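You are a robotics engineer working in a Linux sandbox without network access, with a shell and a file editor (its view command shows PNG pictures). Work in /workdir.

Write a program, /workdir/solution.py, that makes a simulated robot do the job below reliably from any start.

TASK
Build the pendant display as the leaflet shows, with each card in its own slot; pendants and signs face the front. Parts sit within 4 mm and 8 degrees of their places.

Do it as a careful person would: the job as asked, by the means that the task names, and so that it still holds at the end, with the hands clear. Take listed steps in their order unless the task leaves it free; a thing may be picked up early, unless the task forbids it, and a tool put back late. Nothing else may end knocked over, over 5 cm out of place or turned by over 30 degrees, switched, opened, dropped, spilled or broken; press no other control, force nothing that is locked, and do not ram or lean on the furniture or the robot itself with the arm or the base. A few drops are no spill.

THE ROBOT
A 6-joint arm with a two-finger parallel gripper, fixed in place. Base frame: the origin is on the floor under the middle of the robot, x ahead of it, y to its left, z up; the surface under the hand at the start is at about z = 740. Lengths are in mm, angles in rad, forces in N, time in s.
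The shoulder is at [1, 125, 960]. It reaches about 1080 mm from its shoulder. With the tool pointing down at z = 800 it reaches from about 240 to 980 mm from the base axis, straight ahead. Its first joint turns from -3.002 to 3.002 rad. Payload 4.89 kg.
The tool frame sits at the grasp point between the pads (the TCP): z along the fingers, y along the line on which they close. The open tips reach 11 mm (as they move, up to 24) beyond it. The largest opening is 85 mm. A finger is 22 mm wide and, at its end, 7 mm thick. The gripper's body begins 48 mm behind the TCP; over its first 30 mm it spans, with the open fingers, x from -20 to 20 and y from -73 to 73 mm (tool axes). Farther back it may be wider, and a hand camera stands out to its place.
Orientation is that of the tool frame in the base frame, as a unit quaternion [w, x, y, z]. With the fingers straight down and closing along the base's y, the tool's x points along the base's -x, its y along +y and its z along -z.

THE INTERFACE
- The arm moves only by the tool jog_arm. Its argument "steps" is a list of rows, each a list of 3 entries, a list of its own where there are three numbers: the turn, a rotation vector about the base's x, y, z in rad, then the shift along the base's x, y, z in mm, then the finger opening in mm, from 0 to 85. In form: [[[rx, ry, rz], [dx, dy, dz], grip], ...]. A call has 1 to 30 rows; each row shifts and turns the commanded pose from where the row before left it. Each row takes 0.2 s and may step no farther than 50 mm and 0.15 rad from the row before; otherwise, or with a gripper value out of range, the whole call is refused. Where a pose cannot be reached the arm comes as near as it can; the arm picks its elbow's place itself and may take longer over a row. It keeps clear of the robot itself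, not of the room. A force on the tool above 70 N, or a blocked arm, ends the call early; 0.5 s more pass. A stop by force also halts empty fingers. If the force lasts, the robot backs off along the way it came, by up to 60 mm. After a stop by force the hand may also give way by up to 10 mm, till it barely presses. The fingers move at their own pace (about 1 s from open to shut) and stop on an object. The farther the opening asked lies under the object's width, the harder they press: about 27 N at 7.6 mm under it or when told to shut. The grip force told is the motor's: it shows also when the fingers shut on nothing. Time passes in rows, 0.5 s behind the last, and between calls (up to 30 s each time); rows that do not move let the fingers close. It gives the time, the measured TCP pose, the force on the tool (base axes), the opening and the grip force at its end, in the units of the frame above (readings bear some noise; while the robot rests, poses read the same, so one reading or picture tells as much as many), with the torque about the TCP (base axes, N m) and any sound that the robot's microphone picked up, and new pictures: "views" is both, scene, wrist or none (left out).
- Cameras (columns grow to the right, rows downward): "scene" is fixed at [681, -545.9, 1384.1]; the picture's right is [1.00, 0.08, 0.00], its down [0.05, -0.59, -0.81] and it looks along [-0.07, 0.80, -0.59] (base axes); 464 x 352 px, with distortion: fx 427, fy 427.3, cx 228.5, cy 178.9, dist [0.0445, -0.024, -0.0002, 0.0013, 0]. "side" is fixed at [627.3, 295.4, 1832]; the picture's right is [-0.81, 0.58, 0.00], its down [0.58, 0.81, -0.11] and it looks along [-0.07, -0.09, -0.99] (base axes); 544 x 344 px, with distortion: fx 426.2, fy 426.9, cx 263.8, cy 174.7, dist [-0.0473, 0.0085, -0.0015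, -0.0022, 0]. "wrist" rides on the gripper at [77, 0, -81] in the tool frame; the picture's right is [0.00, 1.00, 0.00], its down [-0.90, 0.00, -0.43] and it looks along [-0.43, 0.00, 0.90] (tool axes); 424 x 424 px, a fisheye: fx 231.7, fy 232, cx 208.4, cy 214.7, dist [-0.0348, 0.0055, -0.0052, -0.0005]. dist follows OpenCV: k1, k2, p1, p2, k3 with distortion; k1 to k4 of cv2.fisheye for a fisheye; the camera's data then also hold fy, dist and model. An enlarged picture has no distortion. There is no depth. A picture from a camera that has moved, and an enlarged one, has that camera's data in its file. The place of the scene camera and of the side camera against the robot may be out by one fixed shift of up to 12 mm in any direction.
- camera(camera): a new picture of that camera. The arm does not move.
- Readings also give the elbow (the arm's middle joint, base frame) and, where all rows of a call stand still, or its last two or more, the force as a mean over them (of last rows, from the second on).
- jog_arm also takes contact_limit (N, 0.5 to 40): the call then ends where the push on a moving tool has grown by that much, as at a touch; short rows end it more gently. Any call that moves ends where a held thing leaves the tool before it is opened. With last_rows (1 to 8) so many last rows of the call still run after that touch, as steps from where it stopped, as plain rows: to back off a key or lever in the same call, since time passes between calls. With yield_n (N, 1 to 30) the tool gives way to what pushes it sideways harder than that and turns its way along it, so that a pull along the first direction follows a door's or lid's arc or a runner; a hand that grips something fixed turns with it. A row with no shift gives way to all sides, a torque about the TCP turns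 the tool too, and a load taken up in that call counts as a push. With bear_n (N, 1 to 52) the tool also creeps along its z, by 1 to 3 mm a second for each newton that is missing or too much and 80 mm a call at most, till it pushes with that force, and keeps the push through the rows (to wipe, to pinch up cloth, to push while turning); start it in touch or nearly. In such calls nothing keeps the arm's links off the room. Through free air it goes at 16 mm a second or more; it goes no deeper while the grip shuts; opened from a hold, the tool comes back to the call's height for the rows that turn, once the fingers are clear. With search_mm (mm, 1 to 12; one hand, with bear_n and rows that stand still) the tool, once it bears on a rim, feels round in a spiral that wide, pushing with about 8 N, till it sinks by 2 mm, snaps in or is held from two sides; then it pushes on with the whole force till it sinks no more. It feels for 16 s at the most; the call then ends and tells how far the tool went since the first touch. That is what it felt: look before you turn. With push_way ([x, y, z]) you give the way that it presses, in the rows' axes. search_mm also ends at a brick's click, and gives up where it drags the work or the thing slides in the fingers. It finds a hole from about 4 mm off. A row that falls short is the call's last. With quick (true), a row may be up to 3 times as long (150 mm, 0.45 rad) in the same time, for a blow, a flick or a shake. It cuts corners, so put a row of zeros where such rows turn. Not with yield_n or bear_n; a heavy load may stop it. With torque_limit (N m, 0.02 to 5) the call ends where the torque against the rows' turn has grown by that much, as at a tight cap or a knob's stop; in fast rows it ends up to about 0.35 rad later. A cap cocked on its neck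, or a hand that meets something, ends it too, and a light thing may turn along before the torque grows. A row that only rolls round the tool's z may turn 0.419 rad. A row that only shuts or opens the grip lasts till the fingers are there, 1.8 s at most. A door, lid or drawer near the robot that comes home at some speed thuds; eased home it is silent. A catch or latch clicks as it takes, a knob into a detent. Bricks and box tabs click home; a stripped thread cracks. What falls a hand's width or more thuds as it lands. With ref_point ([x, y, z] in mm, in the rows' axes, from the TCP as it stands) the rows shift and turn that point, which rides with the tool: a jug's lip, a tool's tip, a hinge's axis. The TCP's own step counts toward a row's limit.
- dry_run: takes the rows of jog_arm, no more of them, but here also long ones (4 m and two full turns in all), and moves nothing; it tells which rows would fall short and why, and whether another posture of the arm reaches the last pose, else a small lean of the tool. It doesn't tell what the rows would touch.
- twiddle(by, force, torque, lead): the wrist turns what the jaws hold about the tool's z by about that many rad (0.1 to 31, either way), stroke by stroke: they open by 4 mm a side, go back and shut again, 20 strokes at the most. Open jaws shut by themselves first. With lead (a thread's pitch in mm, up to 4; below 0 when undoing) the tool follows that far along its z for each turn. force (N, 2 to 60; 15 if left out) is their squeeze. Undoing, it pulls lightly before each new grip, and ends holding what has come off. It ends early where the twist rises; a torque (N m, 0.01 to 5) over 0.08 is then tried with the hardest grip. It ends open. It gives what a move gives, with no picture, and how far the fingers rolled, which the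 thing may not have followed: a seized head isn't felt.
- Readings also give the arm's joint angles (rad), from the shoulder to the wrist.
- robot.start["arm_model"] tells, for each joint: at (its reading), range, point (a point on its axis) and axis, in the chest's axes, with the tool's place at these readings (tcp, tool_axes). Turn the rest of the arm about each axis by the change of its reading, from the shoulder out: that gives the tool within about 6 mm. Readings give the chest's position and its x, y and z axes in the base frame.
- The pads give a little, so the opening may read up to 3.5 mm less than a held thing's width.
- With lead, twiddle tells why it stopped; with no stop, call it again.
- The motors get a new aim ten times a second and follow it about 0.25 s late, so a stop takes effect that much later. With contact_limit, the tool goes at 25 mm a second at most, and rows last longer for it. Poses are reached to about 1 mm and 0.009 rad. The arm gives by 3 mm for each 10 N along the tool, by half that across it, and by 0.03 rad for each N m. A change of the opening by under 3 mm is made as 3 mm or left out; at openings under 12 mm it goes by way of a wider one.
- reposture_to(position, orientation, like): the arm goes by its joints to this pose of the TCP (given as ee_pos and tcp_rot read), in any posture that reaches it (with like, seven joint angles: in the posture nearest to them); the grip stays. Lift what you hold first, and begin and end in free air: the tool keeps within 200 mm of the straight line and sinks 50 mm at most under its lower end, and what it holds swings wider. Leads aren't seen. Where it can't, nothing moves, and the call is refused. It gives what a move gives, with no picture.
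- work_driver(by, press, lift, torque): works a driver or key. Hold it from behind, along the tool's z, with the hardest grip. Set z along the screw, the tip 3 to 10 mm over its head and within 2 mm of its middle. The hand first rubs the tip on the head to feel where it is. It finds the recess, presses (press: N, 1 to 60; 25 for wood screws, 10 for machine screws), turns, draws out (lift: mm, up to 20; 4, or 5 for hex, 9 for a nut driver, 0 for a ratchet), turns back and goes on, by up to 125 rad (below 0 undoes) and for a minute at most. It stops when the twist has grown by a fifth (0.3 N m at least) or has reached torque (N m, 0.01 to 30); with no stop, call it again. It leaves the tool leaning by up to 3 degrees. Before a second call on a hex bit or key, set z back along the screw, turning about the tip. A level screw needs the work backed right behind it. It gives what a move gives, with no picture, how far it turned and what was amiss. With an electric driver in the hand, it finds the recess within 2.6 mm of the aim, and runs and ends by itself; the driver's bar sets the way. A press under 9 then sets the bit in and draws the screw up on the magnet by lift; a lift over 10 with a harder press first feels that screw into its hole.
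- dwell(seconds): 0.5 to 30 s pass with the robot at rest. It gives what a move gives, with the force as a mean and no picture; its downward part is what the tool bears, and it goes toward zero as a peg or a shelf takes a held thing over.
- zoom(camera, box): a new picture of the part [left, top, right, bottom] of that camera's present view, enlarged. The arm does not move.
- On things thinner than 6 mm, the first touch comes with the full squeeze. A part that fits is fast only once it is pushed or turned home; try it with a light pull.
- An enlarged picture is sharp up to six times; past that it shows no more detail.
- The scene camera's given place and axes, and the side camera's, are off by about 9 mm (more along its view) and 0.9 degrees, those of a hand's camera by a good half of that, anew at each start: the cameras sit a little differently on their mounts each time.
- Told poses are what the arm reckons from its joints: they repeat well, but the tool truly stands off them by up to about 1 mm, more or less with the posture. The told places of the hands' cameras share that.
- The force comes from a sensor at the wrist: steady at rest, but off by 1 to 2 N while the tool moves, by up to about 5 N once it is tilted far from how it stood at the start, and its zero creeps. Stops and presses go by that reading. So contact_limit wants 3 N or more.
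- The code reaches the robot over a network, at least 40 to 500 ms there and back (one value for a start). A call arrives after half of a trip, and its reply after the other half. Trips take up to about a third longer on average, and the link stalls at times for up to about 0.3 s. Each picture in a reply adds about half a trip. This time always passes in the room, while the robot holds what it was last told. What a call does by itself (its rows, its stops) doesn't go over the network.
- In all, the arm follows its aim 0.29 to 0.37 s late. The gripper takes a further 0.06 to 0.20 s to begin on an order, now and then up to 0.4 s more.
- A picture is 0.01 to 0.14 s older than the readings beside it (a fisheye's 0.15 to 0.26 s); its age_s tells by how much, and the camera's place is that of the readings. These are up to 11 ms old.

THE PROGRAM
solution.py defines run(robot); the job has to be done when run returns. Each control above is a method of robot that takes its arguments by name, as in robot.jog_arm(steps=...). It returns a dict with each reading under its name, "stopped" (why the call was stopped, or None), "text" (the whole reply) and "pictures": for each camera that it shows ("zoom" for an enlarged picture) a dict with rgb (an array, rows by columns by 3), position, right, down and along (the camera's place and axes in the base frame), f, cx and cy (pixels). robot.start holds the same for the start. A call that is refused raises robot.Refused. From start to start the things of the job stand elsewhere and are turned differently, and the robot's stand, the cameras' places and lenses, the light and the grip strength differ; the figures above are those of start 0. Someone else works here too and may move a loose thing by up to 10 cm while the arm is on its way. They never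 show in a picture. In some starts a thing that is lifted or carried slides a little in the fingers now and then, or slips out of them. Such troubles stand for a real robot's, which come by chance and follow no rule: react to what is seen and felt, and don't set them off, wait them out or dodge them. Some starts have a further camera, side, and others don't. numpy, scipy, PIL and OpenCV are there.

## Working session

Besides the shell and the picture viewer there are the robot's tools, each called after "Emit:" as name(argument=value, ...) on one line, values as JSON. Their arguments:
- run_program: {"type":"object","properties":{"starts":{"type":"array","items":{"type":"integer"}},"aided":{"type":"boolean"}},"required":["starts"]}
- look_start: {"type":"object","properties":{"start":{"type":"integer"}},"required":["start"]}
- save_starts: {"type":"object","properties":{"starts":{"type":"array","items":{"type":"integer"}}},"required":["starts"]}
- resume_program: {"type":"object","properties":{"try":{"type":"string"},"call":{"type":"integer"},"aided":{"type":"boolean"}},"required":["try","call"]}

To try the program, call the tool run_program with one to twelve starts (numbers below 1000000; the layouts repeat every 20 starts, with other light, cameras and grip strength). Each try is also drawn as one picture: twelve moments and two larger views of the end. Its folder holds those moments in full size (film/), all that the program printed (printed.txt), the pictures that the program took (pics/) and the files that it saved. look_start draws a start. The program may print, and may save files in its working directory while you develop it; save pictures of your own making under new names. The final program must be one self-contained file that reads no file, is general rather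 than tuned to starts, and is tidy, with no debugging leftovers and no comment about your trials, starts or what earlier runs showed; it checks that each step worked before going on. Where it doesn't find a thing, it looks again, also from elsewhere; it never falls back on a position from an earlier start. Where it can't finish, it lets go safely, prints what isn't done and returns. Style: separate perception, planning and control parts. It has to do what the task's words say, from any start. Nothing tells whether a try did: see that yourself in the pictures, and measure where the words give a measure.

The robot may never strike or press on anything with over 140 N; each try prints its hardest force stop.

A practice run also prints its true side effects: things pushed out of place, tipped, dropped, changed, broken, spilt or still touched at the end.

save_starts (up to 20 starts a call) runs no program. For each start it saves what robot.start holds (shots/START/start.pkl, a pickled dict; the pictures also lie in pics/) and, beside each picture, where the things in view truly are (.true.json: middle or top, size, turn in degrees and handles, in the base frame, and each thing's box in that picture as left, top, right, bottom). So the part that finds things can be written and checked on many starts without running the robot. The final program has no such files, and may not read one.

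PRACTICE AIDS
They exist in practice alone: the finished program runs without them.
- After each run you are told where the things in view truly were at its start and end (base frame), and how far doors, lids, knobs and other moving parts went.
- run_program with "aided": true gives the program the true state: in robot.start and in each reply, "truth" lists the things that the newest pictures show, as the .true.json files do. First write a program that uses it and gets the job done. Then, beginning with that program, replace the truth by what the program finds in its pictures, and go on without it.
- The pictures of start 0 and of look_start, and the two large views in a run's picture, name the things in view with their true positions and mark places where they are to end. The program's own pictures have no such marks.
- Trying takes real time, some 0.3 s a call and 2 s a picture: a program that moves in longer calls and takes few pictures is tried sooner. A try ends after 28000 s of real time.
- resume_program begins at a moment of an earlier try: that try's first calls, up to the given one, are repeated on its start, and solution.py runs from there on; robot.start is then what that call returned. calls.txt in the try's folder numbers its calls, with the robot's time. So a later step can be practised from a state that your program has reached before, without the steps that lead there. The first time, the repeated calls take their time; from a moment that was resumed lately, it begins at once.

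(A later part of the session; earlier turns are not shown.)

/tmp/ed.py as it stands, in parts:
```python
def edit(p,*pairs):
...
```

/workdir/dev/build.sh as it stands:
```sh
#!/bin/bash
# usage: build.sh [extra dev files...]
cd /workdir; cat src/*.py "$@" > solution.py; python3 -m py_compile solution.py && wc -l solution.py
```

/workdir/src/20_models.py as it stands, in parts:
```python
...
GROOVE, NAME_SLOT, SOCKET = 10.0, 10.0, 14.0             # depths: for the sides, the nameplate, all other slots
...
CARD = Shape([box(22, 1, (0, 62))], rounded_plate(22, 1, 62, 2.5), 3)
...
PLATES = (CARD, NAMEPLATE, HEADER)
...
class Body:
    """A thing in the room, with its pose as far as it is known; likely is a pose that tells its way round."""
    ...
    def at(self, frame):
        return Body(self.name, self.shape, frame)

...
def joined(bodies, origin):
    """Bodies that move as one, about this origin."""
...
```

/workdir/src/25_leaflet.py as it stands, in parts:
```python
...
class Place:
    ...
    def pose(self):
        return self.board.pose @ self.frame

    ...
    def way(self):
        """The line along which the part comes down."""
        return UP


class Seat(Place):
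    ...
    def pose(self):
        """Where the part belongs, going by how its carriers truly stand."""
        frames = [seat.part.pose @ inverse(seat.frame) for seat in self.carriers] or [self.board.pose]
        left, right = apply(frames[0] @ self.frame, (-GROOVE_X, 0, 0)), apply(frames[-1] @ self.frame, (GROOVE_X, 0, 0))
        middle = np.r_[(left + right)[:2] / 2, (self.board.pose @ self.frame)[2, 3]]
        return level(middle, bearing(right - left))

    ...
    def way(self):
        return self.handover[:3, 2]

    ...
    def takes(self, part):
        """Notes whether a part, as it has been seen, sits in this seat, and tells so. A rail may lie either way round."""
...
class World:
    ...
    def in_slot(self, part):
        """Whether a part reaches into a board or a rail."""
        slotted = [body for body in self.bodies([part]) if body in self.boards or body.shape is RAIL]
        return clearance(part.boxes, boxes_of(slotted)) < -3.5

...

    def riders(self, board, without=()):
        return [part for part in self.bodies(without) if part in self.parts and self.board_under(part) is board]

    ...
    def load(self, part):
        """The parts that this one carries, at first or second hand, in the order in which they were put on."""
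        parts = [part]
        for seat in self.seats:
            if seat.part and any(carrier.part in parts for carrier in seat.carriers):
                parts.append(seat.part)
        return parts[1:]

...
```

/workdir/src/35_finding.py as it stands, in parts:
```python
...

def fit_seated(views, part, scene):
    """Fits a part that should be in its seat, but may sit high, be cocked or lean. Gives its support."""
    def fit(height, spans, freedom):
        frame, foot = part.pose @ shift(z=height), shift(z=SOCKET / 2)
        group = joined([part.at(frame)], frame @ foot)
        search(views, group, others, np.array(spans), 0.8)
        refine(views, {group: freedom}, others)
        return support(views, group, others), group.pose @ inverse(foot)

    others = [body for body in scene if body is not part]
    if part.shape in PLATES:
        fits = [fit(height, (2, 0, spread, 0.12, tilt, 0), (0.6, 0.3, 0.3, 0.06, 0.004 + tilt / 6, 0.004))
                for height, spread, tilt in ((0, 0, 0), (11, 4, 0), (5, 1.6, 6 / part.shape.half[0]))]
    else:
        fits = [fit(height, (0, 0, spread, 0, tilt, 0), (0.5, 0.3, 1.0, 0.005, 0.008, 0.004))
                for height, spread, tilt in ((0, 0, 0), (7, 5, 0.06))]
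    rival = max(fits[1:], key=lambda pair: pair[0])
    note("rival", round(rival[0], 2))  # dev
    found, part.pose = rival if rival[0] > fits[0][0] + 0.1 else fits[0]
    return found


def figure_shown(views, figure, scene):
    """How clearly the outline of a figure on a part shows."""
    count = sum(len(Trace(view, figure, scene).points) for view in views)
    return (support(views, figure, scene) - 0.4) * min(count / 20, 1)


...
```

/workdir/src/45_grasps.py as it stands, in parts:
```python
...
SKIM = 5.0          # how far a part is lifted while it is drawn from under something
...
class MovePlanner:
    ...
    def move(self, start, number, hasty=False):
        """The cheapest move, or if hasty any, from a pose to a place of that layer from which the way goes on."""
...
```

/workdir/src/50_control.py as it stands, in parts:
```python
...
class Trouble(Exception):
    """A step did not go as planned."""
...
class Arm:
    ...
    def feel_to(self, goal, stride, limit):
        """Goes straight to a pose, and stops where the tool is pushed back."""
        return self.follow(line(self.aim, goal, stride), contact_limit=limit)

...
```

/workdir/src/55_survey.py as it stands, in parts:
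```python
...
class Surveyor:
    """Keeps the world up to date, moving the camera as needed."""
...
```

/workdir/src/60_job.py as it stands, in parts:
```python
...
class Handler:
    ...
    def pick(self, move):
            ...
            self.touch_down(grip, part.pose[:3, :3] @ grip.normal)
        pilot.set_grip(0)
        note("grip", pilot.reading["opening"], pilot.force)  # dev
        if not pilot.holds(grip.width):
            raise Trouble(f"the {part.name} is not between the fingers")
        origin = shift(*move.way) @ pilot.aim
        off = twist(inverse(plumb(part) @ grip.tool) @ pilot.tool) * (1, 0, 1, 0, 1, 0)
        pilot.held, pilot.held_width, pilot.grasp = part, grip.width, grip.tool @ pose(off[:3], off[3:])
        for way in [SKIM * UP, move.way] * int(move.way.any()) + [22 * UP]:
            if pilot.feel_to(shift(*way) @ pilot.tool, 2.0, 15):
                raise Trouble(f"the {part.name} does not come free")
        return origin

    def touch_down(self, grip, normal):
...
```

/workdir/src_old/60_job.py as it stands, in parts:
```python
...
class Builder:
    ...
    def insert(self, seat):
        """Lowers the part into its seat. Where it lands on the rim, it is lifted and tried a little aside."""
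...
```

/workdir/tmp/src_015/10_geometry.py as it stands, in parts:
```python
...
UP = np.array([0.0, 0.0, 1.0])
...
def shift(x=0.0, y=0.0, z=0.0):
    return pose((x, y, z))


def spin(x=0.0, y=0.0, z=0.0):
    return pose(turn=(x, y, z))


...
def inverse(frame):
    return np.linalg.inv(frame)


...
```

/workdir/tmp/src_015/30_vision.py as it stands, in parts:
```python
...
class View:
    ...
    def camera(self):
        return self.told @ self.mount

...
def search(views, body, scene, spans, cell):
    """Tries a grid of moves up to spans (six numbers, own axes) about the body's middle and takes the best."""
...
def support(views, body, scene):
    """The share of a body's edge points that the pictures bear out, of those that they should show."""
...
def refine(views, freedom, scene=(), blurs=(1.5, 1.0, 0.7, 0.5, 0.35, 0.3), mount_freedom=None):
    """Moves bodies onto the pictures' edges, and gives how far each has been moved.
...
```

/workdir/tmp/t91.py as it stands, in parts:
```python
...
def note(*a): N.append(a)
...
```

```bash
cd /workdir; cat src/30_vision.py; cat tmp/t91.py; cat dev/sm2.py
```

```text
# ======================================================================
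# Perception: pictures, and fitting the models' edges to them
# ======================================================================

class View:
    """One picture with its camera. mount is how the camera truly sits against its told place."""

    def __init__(self, picture, mount=None, opening=None):
        self.rgb = np.asarray(picture["rgb"], np.float32)
        axes = np.array([picture["right"], picture["down"], picture["along"]], float).T
        self.told = pose(picture["position"], turn_of(axes))
        self.mount = np.eye(4) if mount is None else mount
        self.focal = np.array([picture["f"], picture.get("fy", picture["f"])], float)
        self.centre = np.array([picture["cx"], picture["cy"]]) - 0.5
        self.dist = np.array(picture.get("dist", np.zeros(5)), float)
        self.fisheye = picture.get("model") == "fisheye"
        self.size = np.array(self.rgb.shape[1::-1])
        self.smooth = cv2.GaussianBlur(self.rgb, (0, 0), 0.7)
        self.floor = 0.25 * np.percentile(self.rgb.mean(2), 80) + 4
        self.free = self.field_of_view(opening)

    @property
    def camera(self):
        return self.told @ self.mount

    @property
    def tool(self):
        return self.told @ inverse(CAMERA_IN_TOOL)

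    def lens(self, points):
        """Pixels of points given in the camera's frame."""
        flat, depth, k = points[..., :2], points[..., 2:], self.dist
        if self.fisheye:
            radius = np.linalg.norm(flat, axis=-1, keepdims=True) + 1e-9
            angle = np.minimum(np.arctan2(radius, depth), 1.4)
            square = angle ** 2
            flat = flat / radius * angle * (1 + square * (k[0] + square * (k[1] + square * (k[2] + square * k[3]))))
        else:
            flat = flat / np.maximum(depth, 1.0)
            if k.any():
                square = np.minimum((flat ** 2).sum(-1, keepdims=True), 1.0)
                flat = flat * (1 + square * (k[0] + square * k[1]))
        return self.centre + self.focal * flat

    def project(self, points):
        return self.lens(apply(inverse(self.camera), points))

    def field_of_view(self, opening, margin=1.0):
        """The pixels that show the room, not the lens's rim or the gripper with a margin in mm round it."""
        free = np.zeros(self.rgb.shape[:2], np.uint8)
        free[2:-2, 2:-2] = 1
        if self.fisheye:
            rows, columns = np.indices(free.shape)
            free[np.hypot(columns - self.centre[0], rows - self.centre[1]) > 0.98 * self.focal[0]] = 0
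        if opening is not None:
            boxes = np.concatenate([finger_boxes(opening), [box(22, 46, (-100, -46))]])
            grown = 1 + margin / np.linalg.norm(boxes[:, :3, :3], axis=1)
            boxes[:, :3, :3] *= grown[:, None]
            self.paint(free, inverse(CAMERA_IN_TOOL @ self.mount) @ boxes, 0)
        return free.astype(bool)

    def paint(self, image, boxes, value):
        """Fills the outlines of boxes that are given in the camera's frame."""
        for corners in corners_of(boxes):
            points = np.concatenate([(corners[:, None] * part + corners[None] * (1 - part)).reshape(-1, 3)
                                     for part in (0.25, 0.5)])
            pixels = np.clip(self.lens(points), -9999, 9999).round().astype(np.int32)
            cv2.fillConvexPoly(image, cv2.convexHull(pixels), value)

    def shows(self, pixels):
        whole = np.clip(np.rint(pixels), 0, self.size - 1).astype(int)
        return self.free[whole[..., 1], whole[..., 0]]

    def hidden(self, points, bodies):
        """Which points lie behind one of the bodies."""
        return rays_hit(self.camera[:3, 3], points, boxes_of(bodies))

    def edges(self):
        return edge_field(self.smooth, self.floor) * self.free[..., None]

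    def table_colour(self):
        """The colour of the table, which is the least red of the large surfaces."""
        colours = self.smooth[self.free & (self.smooth[..., 1] > 0.5 * self.floor)] + 2
        redness = colours[:, 0] / colours[:, 1]
        low, high = np.percentile(redness, (5, 30))
        return np.median(colours[(redness >= low) & (redness <= high)], 0)

    def borrow_table_colour(self, whole):
        """An enlarged picture may show no table; it learns its colour from the whole picture of the same view."""
        pixels = np.argwhere(self.free)[None, ::37, ::-1]
        rays = np.dstack([(pixels - self.centre) / self.focal, np.ones(pixels.shape[:2])])
        own, other = self.sample(pixels)[0], whole.sample(whole.project(apply(self.camera, 300 * rays)))[0]
        self.table_colour = whole.table_colour * np.median((own + 2) / (other + 2), 0)

    def sample(self, pixels, image=None):
        pixels = pixels.astype(np.float32)
        image = self.smooth if image is None else image
        return cv2.remap(image, pixels[..., 0], pixels[..., 1], cv2.INTER_LINEAR, borderMode=cv2.BORDER_REPLICATE)


class Trace:
    """The edge points of one body that one picture should show."""

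    def __init__(self, view, body, scene):
        self.view, self.body, shape = view, body, body.shape
        sight = unit(shape.points - apply(inverse(body.pose), view.camera[:3, 3]))
        across = np.cross(shape.tangents, sight)
        points = shape.points + unit(across) * shape.radii[:, None]
        keep = view.shows(view.project(apply(body.pose, points))) & (np.linalg.norm(across, axis=1) > 0.2)
        raised = points + shape.depths[:, None] * UP
        keep[keep] = ~view.hidden(apply(body.pose, raised[keep]), [body] + [b for b in scene if b is not body])
        self.points, self.tangents = points[keep], shape.tangents[keep]

    def linearise(self):
        """Pixels, edge normals, and how the edges move along these with the body's and the camera's pose."""
        view = self.view
        relative = inverse(view.camera) @ self.body.pose
        seen = apply(relative, self.points)
        self.pixels = view.lens(seen)
        slopes = np.stack([(view.lens(seen + 0.1 * e) - self.pixels) / 0.1 for e in np.eye(3)], -1)
        along = unit(np.einsum("nij,nj->ni", slopes, self.tangents @ relative[:3, :3].T))
        self.normals = along[:, ::-1] * [-1, 1]
        pull = np.einsum("ni,nij->nj", self.normals, slopes)
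        self.scale = np.linalg.norm(pull, axis=1)
        own = pull @ relative[:3, :3]
        self.by_body = np.hstack([own, np.cross(self.points, own)])
        self.by_camera = -np.hstack([pull, np.cross(seen, pull)])

    def profiles(self, reach):
        """Edge contrast at each whole pixel within reach along the normals."""
        steps = np.arange(-reach - 1, reach + 2)[None, :, None]
        line = self.pixels[:, None] + steps * self.normals[:, None]
        along = self.normals[:, None, ::-1] * [1, -1]
        colours = np.mean([self.view.sample(line + t * along) for t in (-2.4, -1.2, 0, 1.2, 2.4)], 0)
        slope = np.linalg.norm(colours[:, 2:] - colours[:, :-2], axis=2)
        return slope * self.view.shows(line[:, 1:-1]), colours[:, 1:-1].mean(2) + self.view.floor

    def match(self, blur):
        """For each point the offset of the likeliest edge in the picture, and how distinct that is."""
        spread = np.maximum(blur * self.scale, 1.2)[:, None]
        reach = int(min(2.5 * spread.max(), 40)) + 1
        slope, level = self.profiles(reach)
        left, mid, right = slope[:, :-2], slope[:, 1:-1], slope[:, 2:]
        offsets = np.arange(1 - reach, reach) + 0.5 * (left - right) / np.minimum(left + right - 2 * mid, -1e-6)
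        strength = distinct(mid / level[:, 1:-1]) * (mid >= left) * (mid > right)
        best = np.arange(len(mid)), (strength * np.exp(-0.5 * np.minimum((offsets / spread) ** 2, 60))).argmax(1)
        self.offsets, self.spread = np.clip(offsets[best], -reach, reach), spread[:, 0]
        self.strength = strength[best]


def distinct(contrast):
    return contrast ** 2 / (contrast ** 2 + 0.1 ** 2)


def edge_field(colours, floor):
    """At each pixel the doubled direction across the edge there, as long as that edge is distinct."""
    across, down = (cv2.Sobel(colours, cv2.CV_32F, *way, scale=0.25) for way in ((1, 0), (0, 1)))
    xx, yy, xy = (across ** 2).sum(2), (down ** 2).sum(2), (across * down).sum(2)
    return np.dstack([xx - yy, 2 * xy]) / (xx + yy + (0.1 * (colours.mean(2) + floor)) ** 2)[..., None]


def doubled(normals):
    x, y = normals[..., 0], normals[..., 1]
    return np.stack([x * x - y * y, 2 * x * y], -1)


def search(views, body, scene, spans, cell):
    """Tries a grid of moves up to spans (six numbers, own axes) about the body's middle and takes the best."""
    size = np.abs(body.shape.corners - body.shape.middle).max(0)
    strides = cell / np.r_[1, 1, 1, np.hypot(np.roll(size, 1), np.roll(size, 2))]
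    moves = np.array(list(itertools.product(*(np.arange(-n, n + 1) for n in np.rint(spans / strides))))) * strides
    turns = Rotation.from_rotvec(moves[:, 3:]).as_matrix()
    scores = -0.5 * ((moves / np.maximum(spans, 1e-9)) ** 2).sum(1)
    for view in views:
        trace = Trace(view, body, scene)
        if not len(trace.points):
            continue
        trace.linearise()
        field = cv2.GaussianBlur(view.edges, (0, 0), max(0.4 * cell * np.median(trace.scale), 0.5))
        some = slice(0, None, 1 + len(moves) * len(trace.points) // 8000000)
        for batch in (slice(first, first + 2000) for first in range(0, len(moves), 2000)):
            points = (trace.points[some] - body.shape.middle) @ turns[batch].transpose(0, 2, 1) + moves[batch, None, :3]
            pixels = view.project(apply(body.pose, points + body.shape.middle))
            scores[batch] += some.step * np.einsum("kni,ni->k", view.sample(pixels, field), doubled(trace.normals[some]))
    body.pose = body.turned(pose(*np.split(moves[scores.argmax()], 2)))


def support(views, body, scene):
    """The share of a body's edge points that the pictures bear out, of those that they should show."""
    found = []
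    for view in views:
        trace = Trace(view, body, scene)
        if len(trace.points):
            trace.linearise()
            trace.match(0.3)
            found.extend(trace.strength * (np.abs(trace.offsets) < trace.spread))
    return sum(found) / (len(found) + 5)


def refine(views, freedom, scene=(), blurs=(1.5, 1.0, 0.7, 0.5, 0.35, 0.3), mount_freedom=None):
    """Moves bodies onto the pictures' edges, and gives how far each has been moved.

    freedom maps each body to how far it is likely to be off (six numbers, its own axes).
    With mount_freedom the camera's seat is fitted as well, and each arm pose may be off a little.
    """
    bodies = list(freedom)
    scene = bodies + [b for b in scene if b not in freedom]
    priors = [freedom[b] for b in bodies]
    stands = [] if mount_freedom is None else list(views)
    if stands:
        priors += [mount_freedom] + [(0.2, 0.2, 0.2, 5e-4, 5e-4, 5e-4)] * len(stands)
    weights = 1 / np.maximum(np.concatenate(priors), 1e-7) ** 2
    moved = np.zeros(len(weights))
    for blur in blurs:
        traces = [t for t in (Trace(v, b, scene) for v in views for b in bodies) if len(t.points)]
        for _ in range(2):
            normal, right = np.diag(weights), -weights * moved
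            for trace in traces:
                trace.linearise()
                trace.match(blur)
                trust = trace.strength * np.maximum(1 - (trace.offsets / (2.2 * trace.spread)) ** 2, 0) ** 2
                trust = trust / (1.0 + (0.2 * trace.scale) ** 2)
                rows = np.zeros((len(trust), len(priors), 6))
                rows[:, bodies.index(trace.body)] = trace.by_body
                if stands:
                    rows[:, len(bodies)] = rows[:, len(bodies) + 1 + stands.index(trace.view)] = trace.by_camera
                rows = rows.reshape(len(trust), -1)
                normal += rows.T @ (rows * trust[:, None])
                right += rows.T @ (trust * trace.offsets)
            step = np.linalg.solve(normal, right)
            moved += step
            step = step.reshape(-1, 6)
            for body, change in zip(bodies, step):
                body.pose = body.pose @ pose(change[:3], change[3:])
            for view in stands:
                change = step[len(bodies)] + step[len(bodies) + 1 + stands.index(view)]
                view.mount = view.mount @ pose(change[:3], change[3:])
    return moved.reshape(-1, 6)

exec(open('/workdir/tmp/t90.py').read().split("if __name__=='__main__':\n  for d in sys.argv[1:]:\n    L=pickle")[0])
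import re
def note(*a): N.append(a)
# replay all seat inspections of plates
for d in sys.argv[1:]:
    L=pickle.load(open(d+'/log.pkl','rb')); out=[]; t=time.time()
    for l in open(d+'/notes.txt'):
        m=re.match(r'\[\d+\|(\d+)\] SEATED (.*?) (\d\.\d+) ',l)
        if not m or m[2].split()[-1] in ('side','rail'): continue
        i=int(m[1]); e=dict(L[i]); e['rgb']=cv2.imdecode(e['rgb'],1); w=world_of(e); seated(w); N=[]
        seat=[s for s in w.seats if s.name==m[2]][0]
        if not seat.part: continue
        s=surv(w,None); v=[vw(e)]; s.fit_board(v,w.base,3); p=seat.part; p.pose=seat.pose
        f=fit_seated(v,p,w.bodies()); tw=twist(inverse(seat.pose)@p.pose); ok=seat.takes(p); riv=[n[1] for n in N if n[0]=='rival'][0]
        if not ok or riv>f-0.02: print(d,i,m[2],m[3],'->',round(f,2),riv,ok,tw)
        out.append(f-riv)
    print(d,len(out),'least margin %.2f'%min(out),'%.0fs'%(time.time()-t),flush=True)
import sys,re
for d in sys.argv[1:]:
    print('==',d); line=''
    for l in open(d+'/notes.txt'):
        m=re.match(r'\[(\d+)\|(\d+)\] (\S+) ?(.*)',l)
        if not m:
            if l.strip(): line+=l[:200]
            continue
        k,r=m[3],m[4]; f=[float(x) for x in re.findall(r'-?\d+\.\d*',r)]
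        if k=='DROP': line+='\n%s|%s DROP %s %s'%(m[1],m[2],r.split(' [')[0],[round(x) for x in f[:3]])
        elif k=='hunt': line+=' H%.2f%s'%(f[0],str([round(x) for x in f[1:4]]).replace(' ',''))
        elif k=='examine': line+=' E%.2f'%max(f[:-6])
        elif k=='MOVE' and (line.count('\n') or 'Place' in r) and ('Place' in r or f[0]>3): line+=' M(%s%s %.0f w%.0f)'%('P' if 'Place' in r else 'S','t'*(f[-1]>.3),f[0],float(r.split()[-2]))
        elif k=='SEATED': line+=' ok' if f[0]>=0.45 else ' BAD%.2f'%f[0]
        elif k=='TROUBLE' and r!='x': line+='\n  %s|%s T:%s'%(m[1],m[2],r[:50])
        elif k in('FAILED','CRASH','DRAG','drag','dragged'): line+='\n  %s|%s %s %s'%(m[1],m[2],k,re.sub(' +',' ',r)[:110])
        elif k=='down' and not r.startswith('(0, 0)'): line+=' p'
    print(line)
```

```bash
cd /workdir; cat > tmp/e1.py <<'EOF'
import sys; sys.path.insert(0,'dev')
from ed import edit
edit('src/35_finding.py',
 (('def fit_seated(views, part, scene):','def figure_shown'), '''def fit_seated(views, part, scene):
    """Fits a part that should be in its seat, but may sit high, be cocked or lean. Gives its support."""
    def fit(doubt, height, spans, freedom):
        frame, foot = part.pose @ shift(z=height), shift(z=SOCKET / 2)
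        group = joined([part.at(frame)], frame @ foot)
        search(views, group, others, np.array(spans), 0.8)
        refine(views, {group: freedom}, others)
        return support(views, group, others), doubt, group.pose @ inverse(foot)

    others = [body for body in scene if body is not part]
    if part.shape in PLATES:
        cases = (0, 0, 0, 0), (0.1, 11, 4, 0), (0.25, 5, 1.6, 6 / part.shape.half[0])
        fits = [fit(doubt, height, (2, 0, spread, 0.12, tilt, 0), (0.6, 0.3, 0.3, 0.06, 0.004 + tilt / 6, 0.004))
                for doubt, height, spread, tilt in cases]
    else:
        fits = [fit(doubt, height, (0, 0, spread, 0, tilt, 0), (0.5, 0.3, 1.0, 0.005, 0.008, 0.004))
                for doubt, height, spread, tilt in ((0, 0, 0, 0), (0.1, 7, 5, 0.06))]
    note("rival", [round(fit[0], 2) for fit in fits])  # dev
    found, _, part.pose = max(fits, key=lambda fit: fit[0] - fit[1])
    return found


'''))
edit('src/25_leaflet.py',
 ('''    def riders(self, board''','''    def unwedging(self, part):
        """The turn about its higher foot that frees a card which is cocked in a slot; None if it is not."""
        along, _, up = part.pose[2, :3]
        if part.shape is not CARD or not 0.04 < abs(along) < 0.5 * abs(up) or not self.in_slot(part):
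            return None
        foot = part.pose @ shift(*CARD.middle + CARD.half * np.sign([along, 0, -up]))
        return foot @ spin(y=np.arctan(along / up)) @ inverse(foot)

    def riders(self, board'''))
edit('src/60_job.py',
 ('''        for way in [SKIM * UP, move.way] * int(move.way.any()) + [22 * UP]:
            if pilot.feel_to(shift(*way) @ pilot.tool, 2.0, 15):
                raise Trouble(f"the {part.name} does not come free")
        return origin
''','''        self.lift(move)
        return origin

    def lift(self, move):
        """Takes the held part out of where it is. A card that is wedged would take its rail along, so it is set straight."""
        pilot, turn = self.pilot, self.pilot.world.unwedging(move.part)
        steps = [shift(z=SKIM), shift(*move.way)] * int(move.way.any()) + [shift(z=22)]
        for step in [turn] * (turn is not None) + steps:
            if pilot.feel_to(step @ pilot.tool, 2.0, 15):
                raise Trouble(f"the {move.part.name} does not come free")
'''))
EOF
python3 tmp/e1.py; cat dev/ed.py; grep -n "def figure_shown" -B3 src/35_finding.py; cat dev/load.py; cat dev/cards.py
```

```text
def edit(p,*pairs):
    s=open(p).read()
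    for a,b in pairs:
        if isinstance(a,tuple):
            i=s.index(a[0]); j=s.index(a[1],i) if a[1] else len(s); s=s[:i]+b+s[j:]
        else:
            assert a in s,(p,a); s=s.replace(a,b)
    open(p,'w').write(s)
169-    return found
170-
171-
172:def figure_shown(views, figure, scene):
import glob,pickle,sys
sys.path.insert(0,'/workdir/dev')
for _f in sorted(glob.glob('/workdir/src/*.py')): exec(compile(open(_f).read(),_f,'exec'))
from show import show, bright
np.set_printoptions(precision=3,suppress=True,linewidth=170)
def overlay(view,bodies,scene=(),k=2,match=True):
    im=cv2.resize(bright(view.rgb),None,fx=k,fy=k,interpolation=cv2.INTER_CUBIC)
    for b in bodies:
        t=Trace(view,b,list(scene)+list(bodies))
        if not len(t.points): continue
        t.linearise(); t.match(0.3)
        for p,o,s,sp in zip(t.pixels,t.offsets,t.strength,t.spread):
            ok=abs(o)<sp and s>0.3
            cv2.circle(im,tuple(int(round(((c+0.5)*k-0.5)*16)) for c in p),18,(0,255,0) if ok else (255,0,255),-1,cv2.LINE_AA,4)
    return im
def rect(view,T,ax,ay,org,xr,yr,res,grid=10):
    xs=np.arange(xr[0],xr[1],res); ys=np.arange(yr[1],yr[0],-res)
    P=np.array(org)+xs[None,:,None]*np.array(ax)+ys[:,None,None]*np.array(ay)
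    uv=view.project(apply(T,P)).astype(np.float32)
    im=cv2.remap(bright(view.rgb),uv[...,0],uv[...,1],cv2.INTER_CUBIC)
    if grid:
        for x in range(int(np.ceil(xr[0]/grid))*grid,int(xr[1]),grid):
            c=min(int(round((x-xr[0])/res)),len(xs)-1); im[::4,c]=(0,0,255); cv2.putText(im,str(x),(c+2,10),0,0.35,(0,0,255),1)
        for y in range(int(np.ceil(yr[0]/grid))*grid,int(yr[1]),grid):
            c=min(int(round((yr[1]-y)/res)),len(ys)-1); im[c,::4]=(0,0,255); cv2.putText(im,str(y),(2,c-2),0,0.35,(0,0,255),1)
    return im
exec(open('/workdir/dev/truth.py').read())
import time,json
def truth(k):
    T=[]
    for f in glob.glob('/workdir/shots/%s/pics/*.true.json'%(int(k)%20)):
        j=json.load(open(f)); j=j if isinstance(j,list) else j.get('things',j)
        T+=[t for t in j if t['centre'] not in [u['centre'] for u in T]]
    return truth_bodies(T)

CHANCE.update(side=0, rail=0, card=1.0, header=1, nameplate=1)
```

```bash
cd /workdir; sed -n 1,40p tmp/t90.py | cut -c1-220; grep -n "def world_of" -A14 tmp/*.py | head -40 | cut -c1-220; sed -n 754,760p runs/021_start12/calls.txt | cut -c1-200; ls runs/021_start12 shots/12
```

```text
exec(open('/workdir/tmp/t64.py').read().split("if __name__=='__main__':\n  rng")[0])
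import os
class P: pass
def seated(w):
    for _ in range(3):
        for p in w.loose: any(s.takes(p) for s in w.seats if s.ready and s.kind==p.name)
def surv(w,held):
    s=Surveyor.__new__(Surveyor); s.world=w; s.pilot=P(); s.pilot.held=held; return s
if __name__=='__main__':
  for d in sys.argv[1:]:
    L=pickle.load(open(d+'/log.pkl','rb')); ks=[i for i,e in enumerate(L) if e['held']=='nameplate']
    if not ks: continue
    k=ks[0]
    for i in (k,k+1): L[i]['rgb']=cv2.imdecode(L[i]['rgb'],1)
    out=[]
    for dx in (-2,-1,0,1,2):
        w=world_of(L[k]); seated(w); p=[p for p in w.parts if p.name=='nameplate'][0]; s=surv(w,p)
        ref=[b for b in bodies(L[k+1]) if b.name=='base'][0].pose
        m=w.base.pose@shift(dx)@inverse(w.base.pose)
        for b in [w.base]+w.riders(w.base,[p]): b.pose=m@b.pose
        v=vw(L[k]); p.pose=v.tool@inverse(L[k]['grasp']); f=s.fit_board([v],w.base,5); a=twist(inverse(ref)@w.base.pose)[0]
        v=vw(L[k+1]); p.pose=v.tool@inverse(L[k+1]['grasp']); f2=s.fit_board([v],w.base,0)
        out.append('%.1f/%.1f'%(a,twist(inverse(ref)@w.base.pose)[0]))
    print(d[5:],out,'%.2f %.2f'%(f,f2),flush=True)
tmp/t31.py:5:def world_of(e):
tmp/t31.py-6-    w=World(); B=bodies(e)
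tmp/t31.py-7-    for b in B:
tmp/t31.py-8-        if b.name in('base','tray','rack','leaflet'): getattr(w,b.name).pose=b.pose
tmp/t31.py-9-        else: w.parts.append(b)
tmp/t31.py-10-    w.table=w.base.pose[2,3]; return w
tmp/t31.py-11-def show_move(m,t):
tmp/t31.py-12-    if not m: print('   None %.1fs'%(time.time()-t)); return
tmp/t31.py-13-    lean=lambda f:round(np.arccos(-(f@m.grip.tool)[2,2])/DEG)
tmp/t31.py-14-    print('   %.1fs'%(time.time()-t),round(m.cost,1),type(m.place).__name__,m.place.board.name,twist(m.place.frame).round(1),m.place.depth,'w',m.grip.width,'at',m.grip.tool[:3,3].round(),'lean',lean(m.start
tmp/t31.py-15-if __name__=='__main__':
tmp/t31.py-16-  print()
tmp/t31.py-17-  L=load('runs/011_start11'); chain=Chain(pickle.load(open('shots/11/start.pkl','rb'))); w=world_of(L[13])
tmp/t31.py-18-  spot=level((w.base.middle+w.rack.middle)/2*[1,1,0]+[-150,-60,w.table],0.7)
tmp/t31.py-19-  for i,seat in enumerate(w.seats):
--
tmp/t64.py:3:def world_of(e):
tmp/t64.py-4-    w=World(); B=bodies(e)
tmp/t64.py-5-    for b in B:
tmp/t64.py-6-        if b.name in('base','tray','rack','leaflet'): getattr(w,b.name).pose=b.pose
tmp/t64.py-7-        else: w.parts.append(b)
tmp/t64.py-8-    w.table=w.base.pose[2,3]; return w
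tmp/t64.py-9-def tag(m):
tmp/t64.py-10-    lean=lambda f:round(np.arccos(-(f@m.grip.tool)[2,2])/DEG)
tmp/t64.py-11-    return '%s%s(w%d %d>%d)'%('S' if isinstance(m.place,Seat) else m.place.board.name[0],'d'*bool(m.place.depth),m.grip.width,lean(m.start),lean(m.place.handover))
tmp/t64.py-12-def first_world(d):
tmp/t64.py-13-    L=load(d); e=[x for x in L if x['held']][0]; i=L.index(e) if 0 else [k for k,x in enumerate(L) if x is e][0]
tmp/t64.py-14-    return world_of(L[i-1])
tmp/t64.py-15-if __name__=='__main__':
tmp/t64.py-16-  rng=np.random.default_rng(0); which=eval(sys.argv[1]); n=int(sys.argv[2])
tmp/t64.py-17-  for d in sys.argv[3:]:
754 2026.5 s jog_arm
755 2028.5 s jog_arm
756 2028.7 s zoom
757 2036.3 s jog_arm
758 2036.5 s zoom
759 2040.8 s jog_arm
760 2041.1 s zoom
runs/021_start12:
calls.txt
film
film.png
log.pkl
notes.txt
pics
printed.txt
solution.py

shots/12:
pics
start.pkl
```

```bash
cd /workdir; cat > dev/mkresume.py <<'EOF'
# usage: mkresume.py rundir call  -> dev/resume.py (state as logged with the first picture after that call)
import sys,pickle,numpy as np
d,call=sys.argv[1],int(sys.argv[2])
L=pickle.load(open(d+'/log.pkl','rb')); e=[x for x in L if x['call']>call][0]
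k=int(d.split('start')[1])%20
s=pickle.load(open('/workdir/shots/%d/start.pkl'%k,'rb'))
tl=lambda v: {a:tl(b) for a,b in v.items()} if isinstance(v,dict) else np.asarray(v).tolist()
st=dict(arm_model={a:tl(s['arm_model'][a]) for a in('at','range','point','axis','tcp','tool_axes')},scene={a:tl(s['pictures']['scene'][a]) for a in('position','along')},
  mount=e['mount'].tolist(),bodies=[(n,sh,p.tolist()) for n,sh,p in e['bodies']])
st['chest position']=tl(s['chest position']); st['chest axes']=tl(s['chest axes'])
open('/workdir/dev/resume.py','w').write('''

# ---------------------------------------------------------------- dev: resume
STATE = %r
_run2 = run


def _survey(self):
    w = self.world
    self.pilot.mount = np.array(STATE["mount"])
    for n, s, p in STATE["bodies"]:
        if n in ("base", "tray", "rack", "leaflet"):
            getattr(w, n).pose = np.array(p)
        else:
            w.parts.append(Body(n, globals()[s], np.array(p)))
    w.table = w.base.pose[2, 3]
    for _ in range(3):
        for p in w.loose:
            any(s.takes(p) for s in w.seats if s.ready and s.kind == p.name)
    note("resumed", len(w.built))


Surveyor.survey = _survey


def run(robot):
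    r = robot.camera(camera="wrist")
    start = dict(r, arm_model=STATE["arm_model"], pictures={"wrist": r["pictures"]["wrist"], "scene": STATE["scene"]})
    start["chest position"], start["chest axes"] = STATE["chest position"], STATE["chest axes"]

    class R:
        Refused = robot.Refused

        def __getattr__(self, name):
            return getattr(robot, name)
    x = R()
    x.start = start
    _run2(x)
'''%st)
EOF
python3 dev/mkresume.py runs/021_start12 756; dev/build.sh dev/hooks.py dev/resume.py
```

```text
2578 solution.py
```

Emit:
resume_program(try="021_start12", call=756, aided=true)

```text
start 12: the program ran to its end; ended at 2029 s after 1 calls; force stops 0; side effects: none; picture: runs/022_start12/film.png
truly, at the start (base frame, mm): display base middle [561.0, 327.0, 749.0], turned -137.0 degrees; stepped side middle [322.0, 433.0, 810.0], turned -45.0 degrees; stepped side middle [430.0, 540.0, 810.0], turned -45.0 degrees; slotted rail middle [266.0, 597.0, 767.0], turned 45.0 degrees; slotted rail middle [303.0, 560.0, 767.0], turned 45.0 degrees; slotted rail middle [339.0, 523.0, 767.0], turned 45.0 degrees; header sign middle [412.0, 451.0, 773.0], turned -135.0 degrees; brass nameplate middle [683.0, 32.0, 773.0], turned -45.0 degrees; round pendant card middle [789.0, 137.0, 775.0], turned -45.0 degrees; bar pendant card middle [766.0, 13.0, 775.0], turned -45.0 degrees; ring pendant card middle [776.0, 225.0, 775.0], turned -45.0 degrees; diamond pendant card middle [753.0, 101.0, 775.0], turned -45.0 degrees; bar pendant card middle [665.0, 116.0, 775.0], turned -45.0 degrees; ring pendant card middle [877.0, 123.0, 775.0], turned -45.0 degrees; diamond pendant card middle [803.0, 50.0, 775.0], turned -45.0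 degrees; round pendant card middle [702.0, 152.0, 775.0], turned -45.0 degrees
truly, at the end (base frame, mm): display base middle [561.0, 327.0, 749.0], turned -137.0 degrees; stepped side middle [476.0, 228.0, 814.0], turned -137.0 degrees; stepped side middle [667.0, 404.0, 814.0], turned -137.0 degrees; slotted rail middle [564.0, 324.0, 803.0], turned 43.0 degrees; slotted rail middle [588.0, 297.0, 825.0], turned 43.0 degrees; slotted rail middle [540.0, 350.0, 781.0], turned 43.0 degrees; header sign middle [412.0, 451.0, 773.0], turned -135.0 degrees; brass nameplate middle [683.0, 32.0, 773.0], turned -45.0 degrees; round pendant card middle [673.0, 355.0, 789.0], turned -143.0 degrees; bar pendant card middle [766.0, 13.0, 775.0], turned -45.0 degrees; ring pendant card middle [776.0, 225.0, 775.0], turned -45.0 degrees; diamond pendant card middle [753.0, 101.0, 775.0], turned -45.0 degrees; bar pendant card middle [630.0, 386.0, 829.0], turned -137.0 degrees; ring pendant card middle [587.0, 343.0, 829.0], turned -137.0 degrees; diamond pendant card middle [542.0, 303.0, 829.0], turned -137.0 degrees; round pendant card middle [495.0, 265.0, 829.0], turned -137.0 degrees
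CRASH KeyError('opening')
```

```bash
cd /workdir; ls runs | tail -3; tail -12 runs/022_start12/notes.txt | cut -c1-200; grep -n "def unwedging" -A8 src/25_leaflet.py; grep -n "def lift" -A8 src/60_job.py
python3 - <<'EOF'
import sys; sys.path.insert(0,'dev')
from ed import edit
edit('dev/mkresume.py',('r = robot.camera(camera="wrist")','r = robot.dwell(seconds=0.5)\n    r = dict(r, pictures=robot.camera(camera="wrist")["pictures"])'))
EOF
python3 dev/mkresume.py runs/021_start12 756; dev/build.sh dev/hooks.py dev/resume.py
```

```text
021_start12
021_start5
022_start12
    ~~~~~~~~~~~~~~~~^^^^^^^
  File "solution.py", line 2378, in __init__
    self.pilot = Pilot(robot, self.world)
                 ~~~~~^^^^^^^^^^^^^^^^^^^
  File "solution.py", line 1871, in __init__
    super().__init__(robot)
    ~~~~~~~~~~~~~~~~^^^^^^^
  File "solution.py", line 1775, in __init__
    self.grip = min(robot.start["opening"], 85.0)
                    ~~~~~~~~~~~^^^^^^^^^^^
KeyError: 'opening'

151:    def unwedging(self, part):
152-        """The turn about its higher foot that frees a card which is cocked in a slot; None if it is not."""
153-        along, _, up = part.pose[2, :3]
154-        if part.shape is not CARD or not 0.04 < abs(along) < 0.5 * abs(up) or not self.in_slot(part):
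155-            return None
156-        foot = part.pose @ shift(*CARD.middle + CARD.half * np.sign([along, 0, -up]))
157-        return foot @ spin(y=np.arctan(along / up)) @ inverse(foot)
158-
159-    def riders(self, board, without=()):
67:    def lift(self, move):
68-        """Takes the held part out of where it is. A card that is wedged would take its rail along, so it is set straight."""
69-        pilot, turn = self.pilot, self.pilot.world.unwedging(move.part)
70-        steps = [shift(z=SKIM), shift(*move.way)] * int(move.way.any()) + [shift(z=22)]
71-        for step in [turn] * (turn is not None) + steps:
72-            if pilot.feel_to(step @ pilot.tool, 2.0, 15):
73-                raise Trouble(f"the {move.part.name} does not come free")
74-
75-    def touch_down(self, grip, normal):
2579 solution.py
```

Emit:
resume_program(try="021_start12", call=756, aided=true)

```text
start 12: the program ran to its end; ended at 3921 s after 684 calls; force stops 0; side effects: none; picture: runs/023_start12/film.png
truly, at the start (base frame, mm): display base middle [561.0, 327.0, 749.0], turned -137.0 degrees; stepped side middle [322.0, 433.0, 810.0], turned -45.0 degrees; stepped side middle [430.0, 540.0, 810.0], turned -45.0 degrees; slotted rail middle [266.0, 597.0, 767.0], turned 45.0 degrees; slotted rail middle [303.0, 560.0, 767.0], turned 45.0 degrees; slotted rail middle [339.0, 523.0, 767.0], turned 45.0 degrees; header sign middle [412.0, 451.0, 773.0], turned -135.0 degrees; brass nameplate middle [683.0, 32.0, 773.0], turned -45.0 degrees; round pendant card middle [789.0, 137.0, 775.0], turned -45.0 degrees; bar pendant card middle [766.0, 13.0, 775.0], turned -45.0 degrees; ring pendant card middle [776.0, 225.0, 775.0], turned -45.0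 degrees; diamond pendant card middle [753.0, 101.0, 775.0], turned -45.0 degrees; bar pendant card middle [665.0, 116.0, 775.0], turned -45.0 degrees; ring pendant card middle [877.0, 123.0, 775.0], turned -45.0 degrees; diamond pendant card middle [803.0, 50.0, 775.0], turned -45.0 degrees; round pendant card middle [702.0, 152.0, 775.0], turned -45.0 degrees
truly, at the end (base frame, mm): display base middle [561.0, 327.0, 749.0], turned -137.0 degrees; stepped side middle [476.0, 228.0, 814.0], turned -137.0 degrees; stepped side middle [667.0, 405.0, 814.0], turned -137.0 degrees; slotted rail middle [565.0, 324.0, 803.0], turned 43.0 degrees; slotted rail middle [590.0, 298.0, 825.0], turned 43.0 degrees; slotted rail middle [540.0, 351.0, 781.0], turned 43.0 degrees; header sign middle [609.0, 277.0, 879.0], turned -137.0 degrees; brass nameplate middle [514.0, 378.0, 764.0], turned -137.0 degrees; round pendant card middle [604.0, 413.0, 807.0], turned -137.0 degrees; bar pendant card middle [564.0, 370.0, 807.0], turned -137.0 degrees; ring pendant card middle [517.0, 331.0, 807.0], turned -137.0 degrees; diamond pendant card middle [472.0, 291.0, 807.0], turned -137.0 degrees; bar pendant card middle [630.0, 386.0, 829.0], turned -137.0 degrees; ring pendant card middle [587.0, 343.0, 829.0], turned -137.0 degrees; diamond pendant card middle [543.0, 303.0, 829.0], turned -137.0 degrees; round pendant card middle [496.0, 266.0, 829.0], turned -137.0 degrees
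white round card: the white round card is not under the fingertips.
white round card: the part slipped out of the fingers.
nameplate: the part slipped out of the fingers.
The display is built.
```

```bash
cd /workdir; grep -E "MOVE|DRAG|drag|TROUBLE|FAILED|hunt|examine|resumed|SEATED|rival" runs/023_start12/notes.txt | cut -c1-175 | head -120
```

```text
[0|-1] resumed 12
[0|-1] MOVE black ring card black ring card 1.2 Seat [-90.  41.  80.   0.   0.   0.] [ 4.189 -0.    75.667 -3.13   0.     0.274] 2.0 0.0
[18|4] rival [(0.85), (0.57), (0.74)]
[18|4] SEATED black ring card 0.85 [ 0.252  0.833 -0.208  0.083  0.    -0.003]
[18|4] MOVE white round card black ring card 1.7 Place [-72.    -62.      4.      0.      0.      3.142] [-0.     0.    74.124  0.     3.142  0.   ] 2.0 0.0
[47|10] examine black ring card [(0.78)] [-0.159  0.374  1.781  0.031  0.004 -0.004]
[47|10] MOVE white round card black diamond card 1.7 Place [-72.     42.      4.      0.      0.      3.142] [-0.     0.    74.124  0.     3.142  0.   ] 2.0 0.0
[77|17] examine black diamond card [(0.77)] [ 0.466 -0.438  1.027 -0.109 -0.002 -0.003]
[77|17] MOVE white round card black round card 1.7 Place [72.    42.     4.     0.     0.     3.142] [-0.     0.    74.124  0.     3.142  0.   ] 2.0 0.0
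[103|24] examine black round card [(0.73)] [ 0.466  1.355  2.535  0.116 -0.004  0.001]
[103|24] MOVE white round card black bar card 1.7 Place [72.    94.     4.     0.     0.     3.142] [-0.     0.    74.124  0.     3.142  0.   ] 2.0 0.0
[127|30] examine black bar card [(0.77)] [ 0.383  0.584  2.277 -0.015  0.001  0.002]
[127|30] MOVE white round card rail 3.8 Place [ 0.     0.    18.     0.     0.     3.142] [ 0.    -0.    32.931 -3.142  0.     0.   ] 24.0 0.0
[153|40] examine rail [(0.92)] [-0.082 -0.63  17.251 -3.14  -0.007 -0.002]
[153|40] DRAG white round card -14.685406176290162 [673.669 356.705 846.329   2.979   0.997  -0.   ] [ 48.136 -63.898   0.   ]
[159|40] TROUBLE the white round card is not under the fingertips
[170|44] examine white round card [(0.38)] [-1.957  7.166  4.89   0.15   0.045  0.   ]
[183|52] hunt [((2.86), [698.0, 321.0, 754.0]), ((2.84), [698.0, 321.0, 754.0]), ((2.79), [698.0, 321.0, 754.0])]
[188|54] examine white round card [(0.97)] [-0.287  0.099  0.252 -0.001 -0.     0.009]
[193|56] examine rail [(0.92)] [-0.644  0.5   18.149 -3.141  0.007  0.   ]
[193|56] MOVE white round card white round card 7.9 Place [-49.     78.     19.     -1.209  -1.209   1.209] [  0.    -23.259  30.2    -1.08    1.08    1.287] 44 0.0
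[219|62] examine white round card [(0.93)] [-0.966  0.653  0.818 -0.002  0.007 -0.001]
[219|62] MOVE white round card white round card 19.1 Seat [-90. -31.  36.   0.   0.   0.] [  0.    -23.051  63.473  -1.76    1.76    0.729] 44 0.0
[238|66] TROUBLE the part slipped out of the fingers
[252|74] hunt [((1.6), [604.0, 406.0, 812.0]), ((1.6), [604.0, 406.0, 812.0]), ((1.56), [604.0, 406.0, 812.0])]
[257|76] examine white round card [(0.78)] [ 0.176 -0.135  0.126 -0.029 -0.008 -0.002]
[257|76] MOVE white round card white round card 2.0 Seat [-90. -31.  36.   0.   0.   0.] [-4.189  0.    75.667  0.     2.967  0.   ] 2.0 0.0
[276|81] rival [(0.82), (0.6), (0.81)]
[276|81] SEATED white round card 0.82 [-0.075  0.014  0.271  0.021  0.001  0.002]
[276|81] MOVE top rail rail 2.0 Seat [ 0. 41. 76.  0.  0.  0.] [ 0.    -0.    32.931 -3.142  0.     0.   ] 24.0 0.0
[298|90] rival [(0.83), (0.83)]
[298|90] SEATED top rail 0.83 [-0.343  0.391  0.148 -0.001 -0.001 -0.   ]
[298|90] MOVE black ring card black ring card 0.2 Seat [-90.  41.  80.   0.   0.   0.] [-0.     0.    74.124  0.     3.142  0.   ] 2.0 0.0
[318|95] rival [(0.81), (0.78), (0.78)]
[318|95] SEATED black ring card 0.81 [-0.886  0.362 -0.238  0.035  0.    -0.002]
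[318|95] MOVE black diamond card black diamond card 0.2 Seat [-30.  41.  80.   0.   0.   0.] [-0.     0.    74.124  0.     3.142  0.   ] 2.0 0.0
[340|101] rival [(0.82), (0.64), (0.74)]
[340|101] SEATED black diamond card 0.82 [-1.575  0.824 -0.183  0.091  0.    -0.002]
[340|101] MOVE black round card black round card 17.7 Place [31.    -0.    19.     1.209 -1.209 -1.209] [ 0.    20.267 15.05   0.41  -0.41   1.532] 44 0.87
[364|107] examine black round card [(0.86)] [ 0.408  1.738  6.039  0.008 -0.006 -0.   ]
[364|107] MOVE black round card black round card 21.3 Seat [30. 41. 80.  0.  0.  0.] [ 0.    23.051 63.473  1.76  -1.76   0.729] 44 0.0
[391|113] rival [(0.86), (0.65), (0.81)]
[391|113] SEATED black round card 0.86 [-0.525  0.495 -0.057  0.047 -0.002  0.   ]
[396|115] examine black round card [(0.87)] [-0.591  0.788  0.623  0.04   0.005 -0.   ]
[399|116] rival [(0.85), (0.84)]
[399|116] SEATED top rail 0.85 [-0.399  0.17   0.249 -0.001 -0.001  0.002]
[399|116] MOVE black round card black round card 18.6 Place [ 0.    31.    19.     1.571  0.     0.   ] [ 0.    20.267 15.05   0.41   0.41  -1.532] 44 0.87
[422|122] examine black round card [(0.82)] [-0.574  0.653 -0.907 -0.008  0.011 -0.003]
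[422|122] MOVE black round card black round card 17.9 Seat [30. 41. 80.  0.  0.  0.] [-0.    23.051 49.473  1.76   1.76  -0.729] 44 0.0
[446|128] rival [(0.83), (0.61), (0.58)]
[446|128] SEATED black round card 0.83 [-0.076 -0.163 -0.318 -0.048 -0.    -0.003]
[446|128] MOVE black bar card black bar card 0.2 Seat [90. 41. 80.  0.  0.  0.] [-0.     0.    74.124  0.     3.142  0.   ] 2.0 0.0
[466|133] rival [(0.75), (0.62), (0.69)]
[466|133] SEATED black bar card 0.75 [-0.323 -0.555 -0.175 -0.096 -0.    -0.002]
[466|133] MOVE white bar card white bar card 0.2 Seat [-30. -31.  36.   0.   0.   0.] [-0.     0.    74.124  0.     3.142  0.   ] 2.0 0.0
[490|139] rival [(0.7), (0.64), (0.78)]
[490|139] SEATED white bar card 0.7 [-0.832 -0.92   0.316 -0.12  -0.     0.003]
[490|139] MOVE white ring card white ring card 0.2 Seat [ 30. -31.  36.   0.   0.   0.] [-0.     0.    74.124  0.     3.142  0.   ] 2.0 0.0
[508|144] rival [(0.81), (0.62), (0.79)]
[508|144] SEATED white ring card 0.81 [0.29  0.214 0.215 0.039 0.    0.002]
[508|144] MOVE white diamond card white diamond card 0.2 Seat [ 90. -31.  36.   0.   0.   0.] [-0.     0.    74.124  0.     3.142  0.   ] 2.0 0.0
[531|151] rival [(0.82), (0.6), (0.84)]
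[531|151] SEATED white diamond card 0.82 [-0.073  0.498  0.175  0.085  0.001  0.002]
[531|151] MOVE header header 0.0 Seat [  0.  69. 110.   0.   0.   0.] [ 0.    -0.    66.193 -3.142  0.     0.   ] 4.0 0.0
[556|162] rival [(0.76), (0.47), (0.7)]
[556|162] SEATED header 0.76 [-0.288  1.     0.251  0.01  -0.002 -0.002]
[556|162] MOVE nameplate nameplate 1.1 Seat [  0. -68.   8.   0.   0.   0.] [-0.     0.    48.161  0.     3.142  0.   ] 3.0 0.16
[565|164] TROUBLE the part slipped out of the fingers
[579|172] hunt [((2.39), [650.0, 8.0, 742.0]), ((2.33), [650.0, 8.0, 742.0]), ((2.24), [650.0, 8.0, 742.0])]
[585|174] examine nameplate [(0.88)] [ 0.025  0.945 -0.736  0.064 -0.001 -0.001]
[585|174] DRAG nameplate -6.9720460746068085 [650.577   8.923 768.213   1.327   2.847  -0.   ] [-22.977 -19.289   0.   ]
[590|174] drag [ 0.  -0.1  4.8] [ 0.111  0.232  0.802 -0.    -0.005  0.002]
[591|174] dragged [0.7 0.9 4.9] [ -0.226 -30.473   1.102  -0.     -0.005   0.002]
[597|176] examine nameplate [(0.72)] [ 0.231  0.342 -2.84   0.06   0.008 -0.001]
[597|176] MOVE nameplate nameplate 19.3 Place [  16.    -103.      54.      -0.      -1.571   -0.   ] [16.499 23.577 16.    -0.729 -1.76   1.76 ] 32.0 0.0
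[626|184] examine nameplate [(0.82)] [ 0.411  0.487 -0.466  0.008  0.002 -0.001]
[626|184] MOVE nameplate nameplate 19.3 Place [   0. -103.    4.    0.    0.    0.] [17.084  0.    48.862 -0.    -2.356 -0.   ] 3.0 0.0
[652|192] examine nameplate [(0.86)] [0.607 0.017 1.781 0.056 0.001 0.   ]
[652|192] MOVE nameplate nameplate 1.3 Seat [  0. -68.   8.   0.   0.   0.] [-0.     0.    48.161  0.     3.142  0.   ] 3.0 0.16
[671|197] rival [(0.88), (0.55), (0.52)]
[671|197] SEATED nameplate 0.88 [ 1.674  0.662  0.211  0.103  0.002 -0.   ]
[673|198] rival [(0.83), (0.68), (0.85)]
[673|198] SEATED black ring card 0.83 [-0.485  0.352  0.039  0.038  0.     0.   ]
[673|198] rival [(0.9), (0.63), (0.9)]
[673|198] SEATED black diamond card 0.9 [-0.512  0.65   0.009  0.081  0.    -0.001]
[673|198] rival [(0.92), (0.73), (0.91)]
[673|198] SEATED black round card 0.92 [-0.796  0.617 -0.021  0.081 -0.    -0.   ]
[673|198] rival [(0.89), (0.77), (0.73)]
[673|198] SEATED black bar card 0.89 [-0.246 -0.662  0.006 -0.101 -0.     0.001]
[675|199] rival [(0.83), (0.57), (0.85)]
[675|199] SEATED teal bar card 0.83 [-0.527 -0.031  0.005 -0.005  0.001  0.001]
[675|199] rival [(0.9), (0.65), (0.83)]
[675|199] SEATED teal ring card 0.9 [ 0.16  -0.628  0.04  -0.094  0.    -0.   ]
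[675|199] rival [(0.85), (0.69), (0.82)]
[675|199] SEATED teal diamond card 0.85 [ 0.244 -0.848  0.05  -0.119  0.    -0.001]
[675|199] rival [(0.89), (0.61), (0.9)]
[675|199] SEATED teal round card 0.89 [ 0.503  0.33   0.127  0.051  0.001 -0.001]
[677|200] rival [(0.79), (0.57), (0.77)]
[677|200] SEATED white round card 0.79 [-0.858 -0.148  0.06  -0.008 -0.     0.004]
[677|200] rival [(0.84), (0.6), (0.75)]
[677|200] SEATED white bar card 0.84 [-1.149 -0.928  0.167 -0.125 -0.001  0.002]
[677|200] rival [(0.72), (0.62), (0.85)]
[677|200] SEATED white ring card 0.72 [ 0.149 -0.025  0.073  0.006 -0.001  0.001]
[677|200] rival [(0.83), (0.59), (0.76)]
[677|200] SEATED white diamond card 0.83 [ 0.035  0.543  0.071  0.084 -0.002 -0.001]
[679|201] rival [(0.75), (0.45), (0.71)]
[679|201] SEATED header 0.75 [-0.399  0.988  0.262  0.009 -0.002 -0.003]
[681|202] rival [(0.88), (0.56), (0.52)]
[681|202] SEATED nameplate 0.88 [ 1.706  0.714  0.159  0.102  0.002 -0.001]
```

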